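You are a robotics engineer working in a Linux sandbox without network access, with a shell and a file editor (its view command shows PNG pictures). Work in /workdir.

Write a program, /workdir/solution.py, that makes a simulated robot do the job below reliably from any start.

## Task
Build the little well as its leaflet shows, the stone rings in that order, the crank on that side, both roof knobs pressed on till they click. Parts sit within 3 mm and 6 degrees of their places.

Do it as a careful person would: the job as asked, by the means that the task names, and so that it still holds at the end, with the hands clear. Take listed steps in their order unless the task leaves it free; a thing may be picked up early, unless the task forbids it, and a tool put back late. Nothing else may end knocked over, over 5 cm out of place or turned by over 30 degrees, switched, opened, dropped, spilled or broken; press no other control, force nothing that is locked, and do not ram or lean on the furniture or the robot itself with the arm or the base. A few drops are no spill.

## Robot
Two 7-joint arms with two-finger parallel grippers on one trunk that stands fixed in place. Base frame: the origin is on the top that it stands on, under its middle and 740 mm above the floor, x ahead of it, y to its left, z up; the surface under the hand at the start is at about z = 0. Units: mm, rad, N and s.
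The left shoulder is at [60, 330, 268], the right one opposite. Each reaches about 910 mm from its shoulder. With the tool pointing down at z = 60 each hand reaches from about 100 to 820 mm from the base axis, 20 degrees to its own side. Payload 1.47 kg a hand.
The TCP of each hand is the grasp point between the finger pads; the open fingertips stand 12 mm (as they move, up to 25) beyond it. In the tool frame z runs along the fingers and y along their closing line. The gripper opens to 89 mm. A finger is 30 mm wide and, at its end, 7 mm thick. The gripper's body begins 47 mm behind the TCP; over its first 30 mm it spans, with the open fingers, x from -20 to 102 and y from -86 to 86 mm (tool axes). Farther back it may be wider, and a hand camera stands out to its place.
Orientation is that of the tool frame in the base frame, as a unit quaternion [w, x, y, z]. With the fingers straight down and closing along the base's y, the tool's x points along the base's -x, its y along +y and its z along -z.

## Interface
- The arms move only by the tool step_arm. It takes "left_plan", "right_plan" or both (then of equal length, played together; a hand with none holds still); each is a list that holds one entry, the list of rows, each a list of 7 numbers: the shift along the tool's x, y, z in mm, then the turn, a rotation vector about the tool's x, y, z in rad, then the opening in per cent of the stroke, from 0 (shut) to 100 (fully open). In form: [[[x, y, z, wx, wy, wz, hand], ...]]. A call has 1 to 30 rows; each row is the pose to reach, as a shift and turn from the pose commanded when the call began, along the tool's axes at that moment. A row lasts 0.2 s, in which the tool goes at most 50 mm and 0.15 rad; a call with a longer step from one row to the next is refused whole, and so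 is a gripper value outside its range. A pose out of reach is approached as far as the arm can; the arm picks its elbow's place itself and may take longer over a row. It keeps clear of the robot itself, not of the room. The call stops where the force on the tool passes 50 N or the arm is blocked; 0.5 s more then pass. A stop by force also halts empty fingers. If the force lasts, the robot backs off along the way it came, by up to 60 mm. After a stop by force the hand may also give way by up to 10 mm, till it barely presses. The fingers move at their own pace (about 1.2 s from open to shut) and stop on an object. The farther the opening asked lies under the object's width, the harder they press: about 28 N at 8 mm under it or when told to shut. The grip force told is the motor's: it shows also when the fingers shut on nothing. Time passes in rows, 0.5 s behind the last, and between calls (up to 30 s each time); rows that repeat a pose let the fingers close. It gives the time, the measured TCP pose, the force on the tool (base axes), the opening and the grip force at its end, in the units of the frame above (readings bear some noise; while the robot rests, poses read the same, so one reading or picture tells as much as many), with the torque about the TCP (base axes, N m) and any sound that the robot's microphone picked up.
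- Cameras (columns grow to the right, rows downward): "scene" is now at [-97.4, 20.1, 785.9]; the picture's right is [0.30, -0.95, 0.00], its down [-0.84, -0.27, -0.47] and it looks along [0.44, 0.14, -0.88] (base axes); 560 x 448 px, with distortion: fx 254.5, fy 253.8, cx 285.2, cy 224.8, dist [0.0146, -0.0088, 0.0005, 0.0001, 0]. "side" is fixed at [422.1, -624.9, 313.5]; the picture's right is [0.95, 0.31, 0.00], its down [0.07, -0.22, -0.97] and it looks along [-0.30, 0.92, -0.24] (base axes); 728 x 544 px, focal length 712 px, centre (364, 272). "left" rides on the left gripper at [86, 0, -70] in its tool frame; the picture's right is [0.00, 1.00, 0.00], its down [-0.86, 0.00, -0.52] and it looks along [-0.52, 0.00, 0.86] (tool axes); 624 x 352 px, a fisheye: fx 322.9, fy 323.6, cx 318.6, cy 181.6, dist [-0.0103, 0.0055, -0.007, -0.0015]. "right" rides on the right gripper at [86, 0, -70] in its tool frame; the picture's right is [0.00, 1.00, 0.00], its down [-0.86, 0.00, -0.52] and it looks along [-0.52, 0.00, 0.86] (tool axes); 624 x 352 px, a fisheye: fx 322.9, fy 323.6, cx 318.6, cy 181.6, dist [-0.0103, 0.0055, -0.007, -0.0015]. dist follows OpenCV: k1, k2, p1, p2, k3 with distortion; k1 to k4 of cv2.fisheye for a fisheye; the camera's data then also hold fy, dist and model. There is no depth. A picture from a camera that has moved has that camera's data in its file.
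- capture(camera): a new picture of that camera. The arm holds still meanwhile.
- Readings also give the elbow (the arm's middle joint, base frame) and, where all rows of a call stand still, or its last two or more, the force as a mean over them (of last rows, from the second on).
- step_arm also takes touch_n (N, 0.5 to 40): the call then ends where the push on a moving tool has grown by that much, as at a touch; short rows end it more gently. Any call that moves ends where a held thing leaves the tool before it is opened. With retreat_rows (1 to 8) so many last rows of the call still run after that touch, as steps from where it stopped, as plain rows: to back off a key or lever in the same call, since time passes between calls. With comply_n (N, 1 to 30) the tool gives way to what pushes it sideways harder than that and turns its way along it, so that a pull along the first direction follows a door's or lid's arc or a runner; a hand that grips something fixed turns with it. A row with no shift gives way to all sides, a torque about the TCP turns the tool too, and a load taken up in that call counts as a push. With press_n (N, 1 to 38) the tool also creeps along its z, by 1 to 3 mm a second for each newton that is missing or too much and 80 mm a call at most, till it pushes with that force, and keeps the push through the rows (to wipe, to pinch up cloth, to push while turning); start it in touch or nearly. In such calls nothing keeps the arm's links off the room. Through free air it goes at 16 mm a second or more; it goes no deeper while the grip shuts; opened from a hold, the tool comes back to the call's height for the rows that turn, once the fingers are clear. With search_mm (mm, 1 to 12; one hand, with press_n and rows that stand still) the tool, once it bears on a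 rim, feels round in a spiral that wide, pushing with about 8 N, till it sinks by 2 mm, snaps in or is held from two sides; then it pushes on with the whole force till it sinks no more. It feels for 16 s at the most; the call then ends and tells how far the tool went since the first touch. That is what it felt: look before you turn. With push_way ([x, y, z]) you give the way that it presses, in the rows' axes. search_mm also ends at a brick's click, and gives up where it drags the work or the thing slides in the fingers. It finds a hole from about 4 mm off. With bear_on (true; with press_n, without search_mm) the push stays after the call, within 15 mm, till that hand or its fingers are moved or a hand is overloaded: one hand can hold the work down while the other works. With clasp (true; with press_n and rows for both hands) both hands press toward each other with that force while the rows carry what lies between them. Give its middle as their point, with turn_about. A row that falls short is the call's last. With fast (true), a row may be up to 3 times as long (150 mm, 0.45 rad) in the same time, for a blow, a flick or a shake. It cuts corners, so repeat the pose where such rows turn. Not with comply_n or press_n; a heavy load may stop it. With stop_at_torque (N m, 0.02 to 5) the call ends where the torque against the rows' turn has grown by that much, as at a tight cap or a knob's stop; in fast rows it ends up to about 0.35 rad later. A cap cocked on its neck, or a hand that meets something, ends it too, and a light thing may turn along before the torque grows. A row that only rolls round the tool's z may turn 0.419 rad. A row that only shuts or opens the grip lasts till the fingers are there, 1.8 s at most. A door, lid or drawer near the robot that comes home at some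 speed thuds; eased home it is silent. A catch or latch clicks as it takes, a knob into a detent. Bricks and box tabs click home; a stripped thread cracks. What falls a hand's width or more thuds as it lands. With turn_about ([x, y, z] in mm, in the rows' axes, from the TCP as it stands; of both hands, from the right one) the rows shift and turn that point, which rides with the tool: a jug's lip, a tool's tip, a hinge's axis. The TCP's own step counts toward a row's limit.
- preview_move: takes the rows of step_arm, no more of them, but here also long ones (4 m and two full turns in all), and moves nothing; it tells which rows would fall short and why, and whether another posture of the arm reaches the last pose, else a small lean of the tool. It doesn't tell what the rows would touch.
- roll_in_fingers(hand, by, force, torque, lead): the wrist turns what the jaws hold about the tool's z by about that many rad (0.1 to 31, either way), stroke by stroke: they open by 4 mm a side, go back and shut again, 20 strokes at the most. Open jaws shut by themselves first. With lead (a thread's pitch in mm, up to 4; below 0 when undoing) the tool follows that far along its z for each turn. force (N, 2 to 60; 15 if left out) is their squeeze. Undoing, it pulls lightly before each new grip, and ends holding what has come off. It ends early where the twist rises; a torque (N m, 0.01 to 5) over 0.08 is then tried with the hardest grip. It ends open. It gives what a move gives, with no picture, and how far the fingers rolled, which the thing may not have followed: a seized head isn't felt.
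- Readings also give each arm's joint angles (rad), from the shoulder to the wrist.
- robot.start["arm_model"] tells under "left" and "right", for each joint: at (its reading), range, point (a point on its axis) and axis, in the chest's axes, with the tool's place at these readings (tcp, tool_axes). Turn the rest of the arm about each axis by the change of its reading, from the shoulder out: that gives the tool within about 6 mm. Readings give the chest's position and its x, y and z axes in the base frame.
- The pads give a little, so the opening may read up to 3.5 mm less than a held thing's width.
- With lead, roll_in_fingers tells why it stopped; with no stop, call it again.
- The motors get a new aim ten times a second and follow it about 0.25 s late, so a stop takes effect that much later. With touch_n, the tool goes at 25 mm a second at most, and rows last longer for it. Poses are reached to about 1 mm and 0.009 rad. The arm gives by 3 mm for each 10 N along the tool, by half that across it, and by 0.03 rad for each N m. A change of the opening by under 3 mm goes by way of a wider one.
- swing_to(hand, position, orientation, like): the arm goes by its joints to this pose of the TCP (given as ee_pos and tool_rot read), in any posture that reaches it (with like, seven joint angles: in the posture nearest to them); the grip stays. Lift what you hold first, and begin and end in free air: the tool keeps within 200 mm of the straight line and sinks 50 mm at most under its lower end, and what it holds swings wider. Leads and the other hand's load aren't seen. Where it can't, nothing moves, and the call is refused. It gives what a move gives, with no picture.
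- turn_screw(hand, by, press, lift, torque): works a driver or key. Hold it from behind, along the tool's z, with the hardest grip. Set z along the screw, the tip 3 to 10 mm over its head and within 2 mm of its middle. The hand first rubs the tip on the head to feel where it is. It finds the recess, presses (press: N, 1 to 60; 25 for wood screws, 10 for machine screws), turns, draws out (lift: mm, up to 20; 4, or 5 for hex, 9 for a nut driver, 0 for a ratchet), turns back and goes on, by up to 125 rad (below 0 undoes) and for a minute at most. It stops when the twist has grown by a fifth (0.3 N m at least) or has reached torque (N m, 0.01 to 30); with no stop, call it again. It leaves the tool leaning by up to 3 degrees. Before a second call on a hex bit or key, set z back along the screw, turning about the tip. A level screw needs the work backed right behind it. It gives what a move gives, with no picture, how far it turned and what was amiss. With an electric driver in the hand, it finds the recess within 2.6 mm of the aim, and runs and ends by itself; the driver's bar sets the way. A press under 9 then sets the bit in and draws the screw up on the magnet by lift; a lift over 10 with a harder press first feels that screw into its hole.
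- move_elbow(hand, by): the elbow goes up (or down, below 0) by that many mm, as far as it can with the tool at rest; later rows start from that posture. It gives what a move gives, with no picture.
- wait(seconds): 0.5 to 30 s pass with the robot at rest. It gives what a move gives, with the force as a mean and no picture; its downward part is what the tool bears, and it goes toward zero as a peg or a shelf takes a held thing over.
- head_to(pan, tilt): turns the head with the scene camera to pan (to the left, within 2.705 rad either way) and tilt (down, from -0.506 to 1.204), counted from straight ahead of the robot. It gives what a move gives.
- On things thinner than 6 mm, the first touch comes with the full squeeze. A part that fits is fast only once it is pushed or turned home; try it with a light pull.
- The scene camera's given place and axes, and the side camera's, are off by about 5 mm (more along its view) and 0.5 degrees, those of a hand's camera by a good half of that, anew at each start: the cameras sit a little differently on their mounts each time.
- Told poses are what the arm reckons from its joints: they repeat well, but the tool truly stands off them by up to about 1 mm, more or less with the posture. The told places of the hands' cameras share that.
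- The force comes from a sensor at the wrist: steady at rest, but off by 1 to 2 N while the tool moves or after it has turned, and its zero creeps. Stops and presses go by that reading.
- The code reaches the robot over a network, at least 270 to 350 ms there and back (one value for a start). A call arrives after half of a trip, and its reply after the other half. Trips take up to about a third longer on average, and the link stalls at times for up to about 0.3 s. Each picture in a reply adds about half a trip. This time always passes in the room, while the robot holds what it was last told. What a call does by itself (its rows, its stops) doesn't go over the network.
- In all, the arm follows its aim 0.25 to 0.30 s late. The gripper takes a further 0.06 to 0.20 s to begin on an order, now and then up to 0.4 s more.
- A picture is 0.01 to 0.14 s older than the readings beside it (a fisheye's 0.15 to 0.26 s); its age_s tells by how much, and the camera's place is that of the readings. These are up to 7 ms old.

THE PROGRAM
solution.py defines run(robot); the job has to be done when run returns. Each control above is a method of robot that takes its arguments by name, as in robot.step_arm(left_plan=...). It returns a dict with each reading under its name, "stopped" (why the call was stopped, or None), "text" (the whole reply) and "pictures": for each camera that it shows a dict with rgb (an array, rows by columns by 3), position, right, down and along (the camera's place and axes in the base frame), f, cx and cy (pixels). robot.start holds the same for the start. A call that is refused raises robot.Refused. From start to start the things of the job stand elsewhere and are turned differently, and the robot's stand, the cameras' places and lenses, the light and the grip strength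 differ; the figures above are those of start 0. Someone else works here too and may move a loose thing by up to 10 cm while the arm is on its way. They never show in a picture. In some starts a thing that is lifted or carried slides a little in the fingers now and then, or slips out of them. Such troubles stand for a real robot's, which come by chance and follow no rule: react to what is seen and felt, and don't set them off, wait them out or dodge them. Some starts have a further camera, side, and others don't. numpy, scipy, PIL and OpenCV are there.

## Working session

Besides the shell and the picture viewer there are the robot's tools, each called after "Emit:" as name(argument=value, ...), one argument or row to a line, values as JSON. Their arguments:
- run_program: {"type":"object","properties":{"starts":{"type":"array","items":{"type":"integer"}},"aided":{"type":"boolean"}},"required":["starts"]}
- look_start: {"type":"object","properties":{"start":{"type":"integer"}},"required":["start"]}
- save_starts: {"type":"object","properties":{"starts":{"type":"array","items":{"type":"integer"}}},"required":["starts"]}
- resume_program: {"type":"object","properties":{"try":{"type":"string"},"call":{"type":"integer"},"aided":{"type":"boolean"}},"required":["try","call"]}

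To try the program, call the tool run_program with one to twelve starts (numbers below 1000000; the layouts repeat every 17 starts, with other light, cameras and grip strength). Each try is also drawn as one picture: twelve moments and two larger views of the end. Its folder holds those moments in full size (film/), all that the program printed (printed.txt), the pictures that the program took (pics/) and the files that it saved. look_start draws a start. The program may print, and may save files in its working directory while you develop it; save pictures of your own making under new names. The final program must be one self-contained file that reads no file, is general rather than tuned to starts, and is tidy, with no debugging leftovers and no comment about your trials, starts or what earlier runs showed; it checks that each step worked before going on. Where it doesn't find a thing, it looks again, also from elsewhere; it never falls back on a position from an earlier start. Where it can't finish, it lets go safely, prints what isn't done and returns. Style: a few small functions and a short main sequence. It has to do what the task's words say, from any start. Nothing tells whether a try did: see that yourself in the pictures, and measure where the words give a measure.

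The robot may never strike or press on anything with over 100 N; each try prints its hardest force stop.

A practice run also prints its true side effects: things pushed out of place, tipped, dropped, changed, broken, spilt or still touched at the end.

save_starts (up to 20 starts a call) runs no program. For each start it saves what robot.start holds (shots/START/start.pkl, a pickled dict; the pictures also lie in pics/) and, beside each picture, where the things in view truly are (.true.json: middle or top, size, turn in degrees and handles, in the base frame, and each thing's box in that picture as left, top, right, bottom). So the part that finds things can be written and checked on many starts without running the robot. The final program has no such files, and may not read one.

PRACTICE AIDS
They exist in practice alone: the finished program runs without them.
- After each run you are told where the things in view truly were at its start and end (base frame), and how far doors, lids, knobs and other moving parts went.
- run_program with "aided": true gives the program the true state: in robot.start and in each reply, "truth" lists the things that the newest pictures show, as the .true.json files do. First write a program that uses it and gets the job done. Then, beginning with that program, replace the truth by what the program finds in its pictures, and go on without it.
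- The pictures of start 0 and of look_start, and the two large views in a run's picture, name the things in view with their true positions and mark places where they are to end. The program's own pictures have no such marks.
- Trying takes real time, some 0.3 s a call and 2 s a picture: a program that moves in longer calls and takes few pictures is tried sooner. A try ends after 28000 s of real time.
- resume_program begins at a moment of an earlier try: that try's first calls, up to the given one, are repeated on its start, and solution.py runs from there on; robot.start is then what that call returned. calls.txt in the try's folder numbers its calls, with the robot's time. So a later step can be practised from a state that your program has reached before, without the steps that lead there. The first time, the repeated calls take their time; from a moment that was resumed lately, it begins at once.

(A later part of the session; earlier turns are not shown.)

View /workdir/dev/m.png

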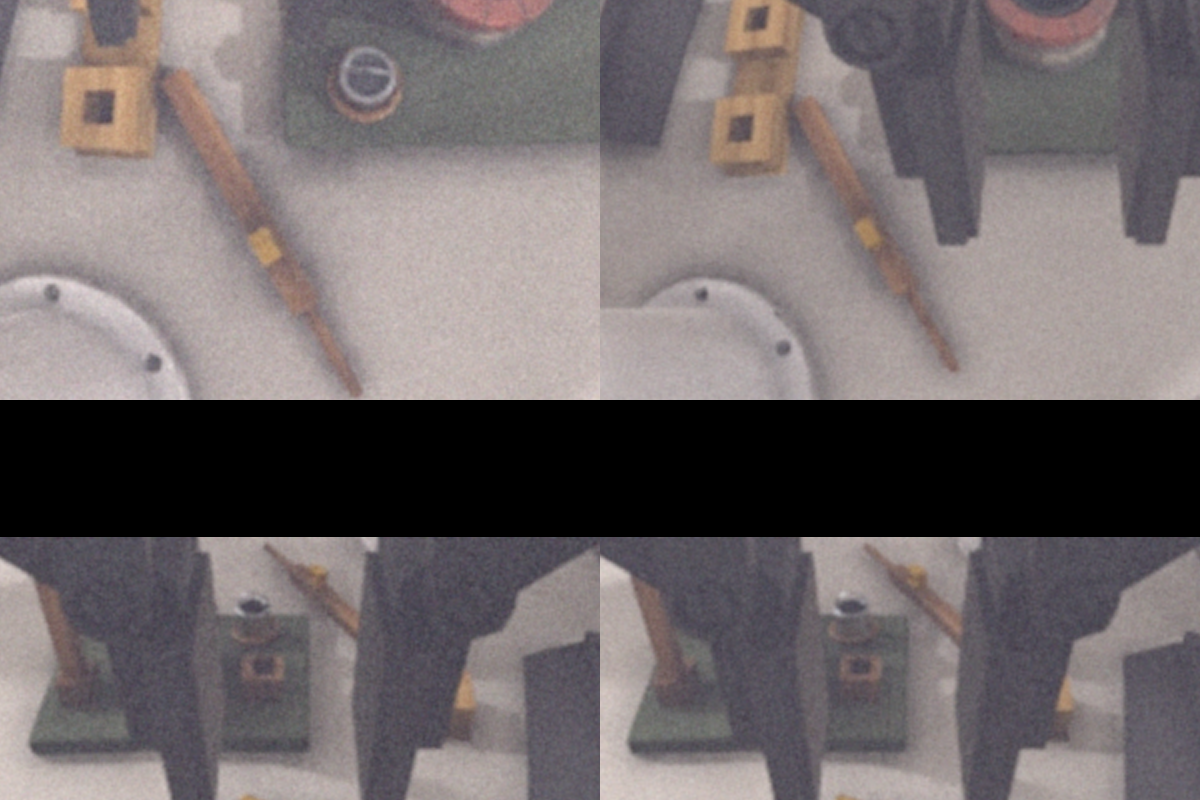

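```bash
cd /workdir; ls; ls src dev; wc -l src/*.py
```

```text
build.sh
dev
lg.sh
pics
resume.sh
runs
shots
solution.py
src
start0
dev:
armfit.py
boundary.pkl
cache_cal0.pkl
cache_cal1.pkl
cache_cal10.pkl
cache_cal11.pkl
cache_cal12.pkl
cache_cal13.pkl
cache_cal14.pkl
cache_cal15.pkl
cache_cal16.pkl
cache_cal2.pkl
cache_cal3.pkl
cache_cal4.pkl
cache_cal5.pkl
cache_cal6.pkl
cache_cal7.pkl
cache_cal8.pkl
cache_cal9.pkl
cam.py
d1.py
d2.py
data.py
dims.py
dry.py
dryall.sh
ed.py
kin.py
lib0.py
lib1.py
log.py
m.png
mont.py
o1.txt
o2.txt
ortho.py
p1.json
plan.py
rec.py
refine.py
res.pkl
sheet.py
state.py
summ.py
summ.txt
t1.py
t2.py
t3.py
t4.py
t5.py
t6.py
t7.py
t8.py
t9.py
t_collect.py
t_noise.py
t_probe.py
tints.pkl
u1.py
u2.py
u3.py
u4.py
u5.py
u6.py
v1.py
v10.py
v11.py
v12.py
v13.py
v2.py
v3.py
v4.py
v5.py
v6.py
v7.py
v7b.py
v8.py
v9.py

src:
00_head.py
10_geometry.py
20_parts.py
30_sight.py
40_arm.py
50_room.py
55_leaflet.py
60_pick.py
70_put.py
80_job.py
   15 src/00_head.py
  135 src/10_geometry.py
   99 src/20_parts.py
  245 src/30_sight.py
  291 src/40_arm.py
  169 src/50_room.py
   65 src/55_leaflet.py
  130 src/60_pick.py
  130 src/70_put.py
   67 src/80_job.py
 1346 total
```

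```bash
cd /workdir; cat src/00_head.py src/10_geometry.py src/20_parts.py src/30_sight.py
```

```text
"""Builds the little well that its leaflet shows.

The hand camera is calibrated on the well's base, the leaflet is read, and each part is found by
fitting its shape to the edges in the pictures. A part is looked at again before it is gripped, in
the fingers and in its place. Lengths are in mm, angles in degrees (joints in rad), poses are 4 x 4.
"""
import itertools
import re
from collections import namedtuple

import cv2
import numpy as np
from numpy.linalg import inv, norm
from scipy.optimize import least_squares
from scipy.spatial.transform import Rotation
# ---------------------------------------------------------------- poses and solids

def shift(x=0.0, y=0.0, z=0.0):
    pose = np.eye(4)
    pose[:3, 3] = x, y, z
    return pose


def turn(x=0.0, y=0.0, z=0.0):
    """The pose turned by a rotation vector in degrees."""
    pose = np.eye(4)
    pose[:3, :3] = cv2.Rodrigues(np.radians([x, y, z], dtype=float))[0]
    return pose


def twist(six):
    return shift(*six[:3]) @ turn(*six[3:])


def untwist(pose):
    return np.r_[pose[:3, 3], Rotation.from_matrix(pose[:3, :3]).as_rotvec(degrees=True)]


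def moved(pose, points):
    return np.asarray(points, float) @ pose[:3, :3].T + pose[:3, 3]


def spot(pose):
    return pose[:3, 3]


def heading(pose):
    return np.degrees(np.arctan2(pose[1, 0], pose[0, 0]))


def unit(vectors):
    return vectors / (norm(vectors, axis=-1, keepdims=True) + 1e-9)


def grid(*axes):
    return np.stack(np.meshgrid(*axes, indexing="ij"), -1)


Solid = namedtuple("Solid", "kind pose half")  # a flat one is only an outline, as of a hole


def box(x, y, z, pose=np.eye(4)):
    """A block given by its ranges along x, y and z."""
    ends = np.array([x, y, z], float)
    return Solid("box", pose @ shift(*ends.mean(1)), np.ptp(ends, axis=1) / 2)


def rod(radius, z, pose=np.eye(4)):
    return Solid("rod", pose @ shift(z=np.mean(z)), np.array([radius, radius, np.ptp(z) / 2]))


def ball(radius, middle):
    return Solid("ball", shift(*middle), np.full(3, float(radius)))


def square(half, z, pose=np.eye(4)):
    return box((-half, half), (-half, half), z, pose)


def placed(pose, solids):
    return [solid._replace(pose=pose @ solid.pose) for solid in solids]


def local(solid, points):
    return (points - solid.pose[:3, 3]) @ solid.pose[:3, :3]


def distance(solids, points):
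    """How far each point is from the nearest solid; below zero inside."""
    nearest = np.full(points.shape[:-1], 1e4)
    for solid in solids:
        p = np.abs(local(solid, points))
        if solid.kind == "ball":
            over = norm(p, axis=-1, keepdims=True) - solid.half[0]
        elif solid.kind == "rod":
            over = np.stack([norm(p[..., :2], axis=-1), p[..., 2]], -1) - solid.half[1:]
        else:
            over = p - solid.half
        nearest = np.minimum(nearest, norm(np.maximum(over, 0), axis=-1) + np.minimum(over.max(-1), 0))
    return nearest


def hidden(solids, points, eye, swell=-0.25):
    """Which points the solids hide from the eye."""
    result = np.zeros(len(points), bool)
    for solid in solids:
        if solid.half[2] == 0:
            continue
        p, half = local(solid, points), solid.half + swell
        d = local(solid, eye) - p + 1e-9
        ends = np.stack([(-half - p) / d, (half - p) / d])
        first, last = np.maximum(ends.min(0).max(1), 0), np.minimum(ends.max(0).min(1), 1)
        if solid.kind != "box":
            n = 2 if solid.kind == "rod" else 3
            a, b = (d[:, :n] ** 2).sum(1), (p * d)[:, :n].sum(1)
            root = np.sqrt(np.maximum(b * b - a * ((p[:, :n] ** 2).sum(1) - half[0] ** 2), 0))
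            first, last = np.maximum(first, (-b - root) / a), np.minimum(last, (-b + root) / a)
        result |= first < last
    return result


def curves(solid, eye, step):
    """The edges and contours of a solid as seen from the eye: runs of points in its own frame."""
    def line(a, b):
        return np.linspace(a, b, int(norm(np.subtract(a, b)) / step) + 3)

    def circle(middle, u, v):
        t = np.linspace(0, 2 * np.pi, int(2 * np.pi * norm(u) / step) + 9)[:, None]
        return middle + np.cos(t) * u + np.sin(t) * v

    r, _, h = solid.half
    if solid.kind == "ball":
        u = unit(np.cross(eye, [0.6, 0.8, 0.001]))
        return [circle(0, r * u, r * unit(np.cross(eye, u)))]
    levels = {h, -h}
    if solid.kind == "box":
        corners = list(itertools.product((r, -r), (solid.half[1], -solid.half[1]), levels))
        return [line(a, b) for a, b in itertools.combinations(corners, 2) if np.not_equal(a, b).sum() == 1]
    runs = [circle([0, 0, z], np.array([r, 0, 0]), np.array([0, r, 0])) for z in levels]
    if h and norm(eye[:2]) > r:
        for t in np.arctan2(eye[1], eye[0]) + np.array([1, -1]) * np.arccos(r / norm(eye[:2])):
            runs.append(line([r * np.cos(t), r * np.sin(t), -h], [r * np.cos(t), r * np.sin(t), h]))
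    return runs


def outline(solids, eye, step):
    """Points along all edges and contours, with the way each runs."""
    runs = [moved(solid.pose, run) for solid in solids for run in curves(solid, local(solid, eye), step)]
    return (np.concatenate([(run[1:] + run[:-1]) / 2 for run in runs]),
            unit(np.concatenate([run[1:] - run[:-1] for run in runs])))
# ---------------------------------------------------------------- the kit and the robot as solids

# A paint is a tint and its spread; a tint is log brightness, red over green and green over blue against the table.
PAINTS = {"wood": ((-0.43, 0.2, 0.16), (0.5, 0.07, 0.11)), "brass": ((-0.46, 0.2, 0.44), (0.5, 0.07, 0.17)),
          "green": ((-0.58, -0.07, 0.03), (0.3, 0.04, 0.06)), "slate": ((-0.85, 0.01, -0.13), (0.3, 0.05, 0.07)),
          "red": ((-0.47, 0.23, -0.02), (0.5, 0.07, 0.07)), "tin": ((-0.85, -0.02, -0.11), (0.4, 0.05, 0.08)),
          "grey": ((-0.35, 0, -0.03), (0.35, 0.04, 0.04)), "cream": ((-0.28, 0.04, 0.05), (0.35, 0.04, 0.04)),
          "print": ((-0.66, -0.02, -0.05), (0.3, 0.06, 0.08))}

# The probes are points that show the paint; after a turn by the period about z the part looks the same.
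Kind = namedtuple("Kind", "shape paint probes period pinch", defaults=[None])
# The fingers close on this width at this height, along y turned by one of the yaws; their tips stay above the floor.
Pinch = namedtuple("Pinch", "width height floor yaws", defaults=[(0,)])
ANY_YAW = range(0, 180, 15)


def dots(x, y, z):
    return grid(x, y, z).reshape(-1, 3).astype(float)


def ring(paint, radius):
    probes = [spot(turn(z=angle) @ shift(22.7, 0, 12)) for angle in range(0, 360, 30)]
    return Kind([rod(radius, (0.8, 12)), rod(19.3, (12, 12))], paint, np.array(probes), 0, Pinch(2 * radius, 6, 2, ANY_YAW))


ALONG_X = turn(y=90)
SHAFT, SEAT = shift(0, 8.2, 14), shift(-44.9, -32.2, 14)
SOCKETS = [shift(-52, 20, 14), shift(52, 20, 14)]
NESTS = [shift(-30, 0, 5), shift(30, 0, 5)]
SHEET = shift(z=6) @ turn(x=60)
AXLE = shift(z=8) @ turn(x=-17)
KINDS = {
    "base": Kind([box((-77.9, 77.9), (-55.7, 55.7), (0, 12.5)), rod(18.3, (0, 46), SHAFT), rod(15.2, (46, 46), SHAFT),
                  rod(14.3, (0, 5.6), SEAT), rod(11.3, (5.6, 5.6), SEAT),
                  *(square(10.3, (0, 18.1), socket) for socket in SOCKETS),
                  *(square(6.4, (18.1, 18.1), socket) for socket in SOCKETS)],
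                 "green", dots((-70, -20, 25, 70), (-48, -10, 48), [12]), 360),
    "leaflet": Kind([box((-210, 210), (0, 300), (-2, 0), SHEET), box((78.5, 169.5), (11, 77.5), (0, 0), SHEET),
                     *(box((-201, 201), (7.5, top), (0, 0), SHEET) for top in (94.5, 182, 269.5)),
                     *(box(u, (95, 269), (0, 0), SHEET) for u in ((-101, 0), (0, 101)))],
                    "print", moved(SHEET, dots((85, 110, 135, 160), (18, 40), [0])), 360),
    "block": Kind([box((-50, 50), (-18, 18), (0, 5)), *(square(17, (0, 18), nest) for nest in NESTS)],
                  "wood", dots((-42, -18, 18, 42), (-12, 12), [23]), 180),
    "grey ring": ring("grey", 26.7),
    "cream ring": ring("cream", 26.7),
    "red ring": ring("red", 28.7),
    "pail": Kind([rod(9.9, (0.5, 22.2)), rod(8.35, (22.2, 22.2)),
                  *(rod(0.65, (-3.5, 3.5), shift(z=22.5) @ turn(y=angle) @ shift(z=9.25) @ ALONG_X) for angle in (-66, -22, 22, 66))],
                 "tin", dots((-3, 3), (-4.5, 4.5), [22]), 180, Pinch(20, 16, 10, (0, 20, -20, 40, -40))),
    "post": Kind([square(5.9, (0, 111.7)), rod(2.95, (111.7, 156.5)), box((-4, 4), (-18.4, -6), (74.5, 78.5)),
                  *(box((-4, 4), y, (78.5, 87.2)) for y in ((-18.4, -15.4), (-7.9, -6)))],
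                 "wood", dots([0], [0], range(30, 110, 10)), 360, Pinch(12, 102, 92, (0, 90))),
    "windlass": Kind(placed(AXLE, [rod(7.9, (-44, 44), ALONG_X), rod(2.9, (-59, 68.4), ALONG_X), rod(8.6, (-12.8, 12.8), ALONG_X),
                                   box((65, 67.6), (0, 20.2), (-2, 2)), rod(2.6, (67.6, 82.3), shift(y=18) @ ALONG_X)]),
                     "wood", dots((-40, -30, -20, 20, 30, 40), [0], [8]), 360, Pinch(16, 8, 2)),
    "beam": Kind([box((-64, 64), (-8, 8), (0, 10)), *(rod(4.15, (10, 10), shift(x)) for x in (-52, 52))],
                 "wood", dots((-60, -40, -20, 0, 20, 40, 60), [0], [10]), 180, Pinch(16, 5, 2)),
    "roof": Kind([box((-70, 70), (-7, 7), (9, 37)), *(rod(4.15, (37, 37), shift(x)) for x in (-52, 52)),
                  *(box((-70, 70), (0, 42), (-2, 0), turn(z=way) @ shift(0, 7, 27) @ turn(x=-35.5)) for way in (0, 180))],
                 "slate", dots((-60, -20, 20, 60), (-28, 28), [12]), 180, Pinch(14, 33, 28.5)),
    "knob": Kind([rod(6.7, (0.5, 6.8)), ball(7.1, (0, 0, 10.8))], "brass", dots((-2, 2), (-2, 2), [9]), 0, Pinch(15, 10, 3, ANY_YAW)),
}

# The arm stretched upward, from its foot with y outward: link, the ends of a capsule and its radius.
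LINKS = [(1, (0, 0, 170), (0, 10, 267), 50), (2, (0, -70, 267), (0, -70, 365), 52),
         (2, (0, 0, 365), (0, 0, 440), 48), (3, (0, 0, 440), (40, -10, 560), 52),
         (4, (52, 75, 560), (-15, 75, 660), 48), (4, (-25, 0, 660), (-25, 0, 740), 45),
         (5, (-25, 0, 800), (-25, -55, 903), 40), (6, (-25, 10, 903), (-101, 0, 903), 44),
         (6, (-101, 0, 940), (-101, 0, 1010), 43)]
HEAD_POLE = [rod(47, (0, 80)), box((-95, 70), (-27, 27), (80, 104)),
             rod(20, (0, 800), pose=shift(-2, 0, 104) @ turn(y=-14.3))]
# The robot refuses to bring these spheres, which ride on the tool, nearer to the arm's column.
GUARD = np.array([(-5, 49, -6, 41), (-5, -49, -6, 41), (0, 75, -54, 32), (0, -75, -54, 32), (-41, 0, -87, 38), (110, 0, -113, 41)])
DOWN = turn(y=180)
FULLY_OPEN = 88.8


def fingertip(opening):
    """How far the fingertips stand beyond the TCP."""
    return np.sqrt(55 ** 2 - (opening / 2 - 8.9) ** 2) - 30


def fingers(opening):
    tip, gap = fingertip(opening), opening / 2
    return [solid for side in (np.eye(4), turn(z=180)) for solid in placed(side, [
        box((-15, 15), (gap, gap + 7), (tip - 9, tip)), box((-15, 15), (gap, gap + 13), (-70, tip - 8)),
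        box((-15, 15), (gap, gap + 45), (-80, tip - 45))])]


def hand_spheres(opening):
    """The gripper with its camera as rows of x, y, z and radius in the tool frame."""
    tip, gap = fingertip(opening), opening / 2
    finger = [(x, gap + 3.5, tip - 3.5, 3.5) for x in (-11, -4, 4, 11)]
    finger += [(x, gap + y, tip, 0) for x in (-15, 15) for y in (0, 7)]
    finger += [(x, gap + 6.5, tip - back, 6.5) for x in (-9, 0, 9) for back in (14, 24, 34, 44)]
    finger += [(x, gap + 20, tip - 55, 10) for x in (-6, 6)]
    finger += [(x, 42 + 0.41 * opening, -45 - 0.29 * opening, 11) for x in (-5, 5)]
    finger += [(0, 30, -74, 26), (0, 28, -105, 32), (0, 8, -74, 26), (-47, 8, -92, 18), (88, 4, -80, 21)]
    return np.vstack([finger, np.multiply(finger, (1, -1, 1, 1)), [(60, 0, -104, 10), (0, 0, -135, 43)]])
# ---------------------------------------------------------------- pictures and fitting shapes to them

def camera_pose(picture):
    return np.vstack([np.column_stack([picture[key] for key in ("right", "down", "along", "position")]), (0, 0, 0, 1)])


class View:
    """A picture from an arm's fisheye camera, with the tool's pose and what the arm itself hides."""

    def __init__(self, picture, arm):
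        self.told = camera_pose(picture)
        self.focus = np.array([picture["f"], picture["fy"]])
        self.middle = np.array([picture["cx"], picture["cy"]])
        self.bend = np.r_[1, picture["dist"]][::-1]
        self.arm, self.tool = arm, arm.pose
        self.screens = placed(arm.pose, fingers(arm.opening)) + arm.solids(range(1, 4))
        self.rgb = cv2.GaussianBlur(picture["rgb"].astype(np.float32), (0, 0), 0.7)
        level = cv2.GaussianBlur(self.rgb, (0, 0), 4) + 0.15 * np.median(self.rgb)
        self.slopes = [cv2.Sobel(self.rgb, -1, dx, 1 - dx, scale=1 / 8) / level for dx in (1, 0)]
        self.noise = float(np.median(norm(self.slopes[0], axis=-1)))
        tint = np.log(self.rgb + 1) @ np.float32([[1 / 3, 1, 0], [1 / 3, -1, 1], [1 / 3, 0, -1]])
        self.tint = tint - np.median(tint[tint[..., 0] > np.percentile(tint[..., 0], 30)], 0)

    @property
    def camera(self):
        return self.told @ self.arm.mount_error

    def project(self, points, camera=None):
        """The pixels of points; those outside the lens's field get one far outside the picture."""
        p = moved(inv(self.camera if camera is None else camera), points)
        off = norm(p[..., :2], axis=-1) + 1e-9
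        angle = np.arctan2(off, p[..., 2])
        r = np.where(angle < 1.03, angle * np.polyval(self.bend, angle ** 2), 9)
        return p[..., :2] * (r / off)[..., None] * self.focus + self.middle

    def frames(self, pixels, rim=3):
        return ((pixels > rim) & (pixels < np.array(self.rgb.shape[1::-1]) - 1 - rim)).all(-1)

    def sees(self, points, screens=()):
        flat = points.reshape(-1, 3)
        clear = ~hidden([*self.screens, *screens], flat, spot(self.camera), 1.0)
        return (self.frames(self.project(flat)) & clear).reshape(points.shape[:-1])

    def tints(self, points):
        return sample(self.tint, self.project(points)[None])[0]


def sample(image, pixels):
    pixels = pixels.astype(np.float32)
    return cv2.remap(image, pixels[..., 0], pixels[..., 1], cv2.INTER_LINEAR, borderMode=cv2.BORDER_REPLICATE)


class Edges:
    """The visible edges of solids in one view, and the picture's edges across each of them."""
    STEP = 0.5

    def __init__(self, solids, view, screens):
        self.view, eye = view, spot(view.camera)
        points, ways = outline(solids, eye, max(1.0, norm(eye - spot(solids[0].pose)) / 120))
        seen = view.sees(points, screens) & ~hidden(solids, points, eye) & (points[:, 2] > 1.5)
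        self.share = seen.sum() / max(1, (~hidden(solids, points, eye) & (points[:, 2] > 1.5)).sum())
        self.points, self.pixels = points[seen], view.project(points[seen])
        self.along = unit(view.project(self.points + 0.2 * ways[seen]) - self.pixels)
        self.across = self.along @ [[0, 1], [-1, 0]]

    def offsets(self, motion=np.eye(4), camera=None):
        """How many pixels each edge moves across itself with this motion of the solids."""
        return ((self.view.project(moved(motion, self.points), camera) - self.pixels) * self.across).sum(1)

    def peaks(self, span):
        """Offsets across the edges, and the strength (0 to 1) of each picture edge that runs alike."""
        steps = np.arange(-np.ceil(span) - 1, np.ceil(span) + 1.1, self.STEP)
        line = self.pixels[:, None] + steps[:, None] * self.across[:, None]
        slope = np.stack([sum(sample(part, line + k * self.along[:, None]) for k in (-1.2, 0, 1.2)) / 3
                          for part in self.view.slopes], -1)
        across = norm((slope * self.across[:, None, None]).sum(-1), axis=-1)
        along = norm((slope * self.along[:, None, None]).sum(-1), axis=-1)
        before, at, after = across[:, :-2], across[:, 1:-1], across[:, 2:]
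        clean = np.maximum(at - along[:, 1:-1] - self.view.noise, 0)
        strength = (at > before) & (at >= after)
        exact = steps[1:-1] + self.STEP / 2 * (before - after) / np.minimum(before - 2 * at + after, -1e-9)
        return exact, strength * clean / (clean + self.view.noise + 0.012)

    def nearest(self, span):
        """The offset of the picture edge that belongs to each edge, and how sure that is."""
        offsets, strength = self.peaks(span)
        merit = strength * np.exp(-(offsets / span) ** 2)
        best = np.arange(len(merit)), merit.argmax(1)
        return np.clip(offsets[best], -2 * span, 2 * span), merit[best]


Fit = namedtuple("Fit", "pose score seen")
NOTHING = Fit(None, 0.0, 0.0)


def fit(shape, pose, views, reach, screens=(), axes=None, search=True):
    """Moves a shape onto the pictures' edges, by up to reach: three shifts and turns along the axes."""
    reach = np.array(reach, float)
    free = np.flatnonzero(reach)
    pivot = shift(*spot(pose)) if axes is None else axes
    total = np.zeros(6)

    def motion(six):
        return pivot @ twist(six) @ inv(pivot)

    def look():
        every = [Edges(placed(motion(total) @ pose, shape), view, screens) for view in views]
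        every = [edges for edges in every if len(edges.points) > 5]
        back = inv(motion(total))
        return every, [np.stack([edges.offsets(motion(total + 0.1 * np.eye(6)[k]) @ back) * 10 for k in free], 1)
                       for edges in every]

    dice = np.random.default_rng(0)
    for share in (1, 0.3) if search else ():
        every, rates = look()
        if not every:
            return Fit(pose, 0.0, 0.0)
        trials = dice.uniform(-1, 1, (2000, len(free))) * reach[free] * share
        merit = 0
        for edges, rate in zip(every, rates):
            offsets = trials @ rate.T
            strength = edges.peaks(min(np.abs(offsets).max(), 40))[1]
            blur = max(0.7, 0.2 * offsets.std()) / Edges.STEP
            strength = cv2.GaussianBlur(strength, (2 * int(3 * blur) + 1, 1), blur) * 2.5 * blur
            columns = np.rint(offsets / Edges.STEP + strength.shape[1] // 2).astype(int)
            merit += np.minimum(strength, 1)[np.arange(len(rate)), columns.clip(0, strength.shape[1] - 1)].sum(1)
        total[free] += trials[np.argmax(merit)]
    for span in (2.5, 1.8, 1.2, 1.2):
        every, rates = look()
        if not every:
            return Fit(pose, 0.0, 0.0)
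        offsets, merit = np.hstack([edges.nearest(span) for edges in every])
        rate, prior = np.vstack(rates), 6 / reach[free] ** 2
        total[free] += np.linalg.solve((rate.T * merit) @ rate + np.diag(prior),
                                       rate.T @ (merit * offsets) - prior * total[free])
    return Fit(motion(total) @ pose, float(merit.mean()), float(sum(edges.share for edges in every)))


def calibrate(arm, shape, pose, views):
    """Works out how the arm's camera truly sits from views of a shape on the table; gives the shape's pose."""
    spread = np.array([5, 5, 5, 0.3, 0.3, 0.3, 50, 50, 0.2, 0.4, 0.4, 10])
    for reach in (12, 2):
        seen = [fit(shape, pose, [view], (reach, reach, reach, 1, 1, 3)).pose for view in views]
        every = [Edges(placed(at, shape), view, ()) for at, view in zip(seen, views)]
        level = shift(*spot(pose)[:2]) @ turn(z=heading(pose))

        def misses(x):
            return np.hstack([edges.offsets(level @ twist(x[6:]) @ inv(at), edges.view.told @ twist(x[:6]))
                              * 12 / np.sqrt(len(edges.points)) for at, edges in zip(seen, every)] + [x / spread])

        found = least_squares(misses, np.zeros(12)).x
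        arm.mount_error, pose = twist(found[:6]), level @ twist(found[6:])
    return pose


def likeness(paint, tints):
    middle, spread = PAINTS[paint]
    return np.exp(-(((tints - middle) / spread) ** 2).sum(-1) / 2)


def paint_match(kind, pose, views, screens):
    """How well the pictures show the kind's paint where the part would be, from 0 to 1."""
    probes = moved(pose, kind.probes)
    tints = np.vstack([view.tints(probes)[view.sees(probes, screens)] for view in views])
    return likeness(kind.paint, tints).sum() / (len(tints) + 0.5)


class Plan:
    """A piece of the table seen from above, put together from views for any height."""
    CELL = 2

    def __init__(self, views, middle, half, screens):
        self.views, self.screens, self.layers = views, screens, {}
        self.cells = grid(*(np.arange(m - h, m + h, self.CELL) for m, h in zip(middle, half)), [0])[:, :, 0]

    def layer(self, height):
        """For each view what it sees and its tints; and the edges of all, as vectors of twice their angle."""
        if height not in self.layers:
            points, seen, tints, edges = self.cells + (0, 0, height), [], [], 0
            for view in self.views:
                coarse = np.float32(view.sees(points[::3, ::3], self.screens))
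                seen.append(cv2.resize(cv2.erode(coarse, None), points.shape[1::-1]))
                pixels = view.project(points)
                tints.append(sample(view.tint, pixels))
                across, down = (sample(slope, pixels) for slope in view.slopes)
                u, v = (np.gradient(pixels, axis=axis).astype(np.float32) for axis in (0, 1))
                slope = across * (u[..., :1] + 1j * v[..., :1]) + down * (u[..., 1:] + 1j * v[..., 1:])
                strength = np.maximum(np.sqrt((across ** 2 + down ** 2).sum(-1)) - view.noise, 0)
                way = (slope ** 2).sum(-1)
                edges += seen[-1] * way / (abs(way) + 1e-9) * strength / (strength + view.noise + 0.012)
            shares = np.array(seen) / (sum(seen) + 0.3)
            edges = np.stack([edges.real, edges.imag], -1) / (sum(seen) + 0.3)[..., None]
            self.layers[height] = shares, np.array(tints), cv2.GaussianBlur(edges, (0, 0), 0.7).view(np.complex64)[..., 0]
        return self.layers[height]

    def read(self, maps, points, spots):
        """The values of maps (one for each point) at the points, when these are set down at each spot."""
        cells = spots[:, None] + np.rint(points[:, :2] / self.CELL).astype(int)
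        cells = cells.clip(0, np.array(self.cells.shape[:2]) - 1)
        return np.stack([one[cells[:, k, 0], cells[:, k, 1]] for k, one in enumerate(maps)], 1)

    def guesses(self, kind, rest, yaws, count=6):
        """Poses in which a part that rests like this may lie, the likeliest first."""
        solids, probes, above = placed(rest, kind.shape), moved(rest, kind.probes), np.array([0, 0, 1e4])
        points, ways = outline(solids, above, 1)
        keep = np.flatnonzero(~hidden(solids, points, above) & (abs(ways[:, 2]) < 0.9) & (points[:, 2] < 70))
        keep = keep[::len(keep) // 80 + 1]
        points, ways = points[keep], unit(ways[keep, :2]) @ (1, 1j)
        edges = [self.layer(5 * round(z / 5))[2] for z in points[:, 2]]
        shares, tints, _ = self.layer(5 * round(probes[:, 2].mean() / 5))
        paint = (shares * likeness(kind.paint, tints)).sum(0)
        painted, found = np.argwhere(paint > 0.25), []
        for yaw in yaws:
            turned = moved(turn(z=yaw), probes)
            spots = painted - np.rint(turned[len(turned) // 2, :2] / self.CELL).astype(int)
            match = self.read([paint] * len(probes), turned, spots).mean(1)
            spots, match = spots[match > 0.25], match[match > 0.25]
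            wanted = -(ways * np.exp(1j * np.radians(yaw))) ** 2
            merit = (self.read(edges, moved(turn(z=yaw), points), spots) * wanted.conj()).real.mean(1) * np.sqrt(match)
            found += [(merit[k], *(self.cells[0, 0, :2] + spots[k] * self.CELL), yaw) for k in np.argsort(-merit)[:400]]
        poses = []
        for _, x, y, yaw in sorted(found, reverse=True):
            pose = shift(x, y) @ turn(z=yaw) @ rest
            if all(np.abs(moved(pose, kind.probes) - moved(other, kind.probes)).max() > 12 for other in poses):
                poses.append(pose)
                if len(poses) == count:
                    break
        return poses


def settle(kind, pose, views, screens, reach=None):
    """Fits a part to the views; the score also counts its paint, and is nil where little of it is seen."""
    if reach is None:
        reach = (4, 4, 0, 0, 0, np.clip(100 / (1 + np.abs(kind.probes[:, :2]).max()), 4, 20) * bool(kind.period))
    found = fit(kind.shape, pose, views, reach, screens)
    paint = paint_match(kind, found.pose, views, screens)
    return found._replace(score=found.score * np.sqrt(paint) * min(1, found.seen / 0.6))


def table_edge(view, beyond):
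    """The strength and y of the longest step from light to dark that runs along x, beyond a given y."""
    cells = grid(spot(view.camera)[0] + np.arange(-200, 200, 8), np.arange(beyond, beyond + 500), [0])[:, :, 0]
    light = np.where(view.sees(cells), sample(view.tint[..., 0], view.project(cells)), np.nan)
    drop = np.sort(np.nan_to_num(light[:, :-6] - light[:, 6:], nan=-1), 0)[-24:].mean(0, where=np.arange(24)[:, None] < 8)
    return drop.max(), beyond + 3 + drop.argmax()
```

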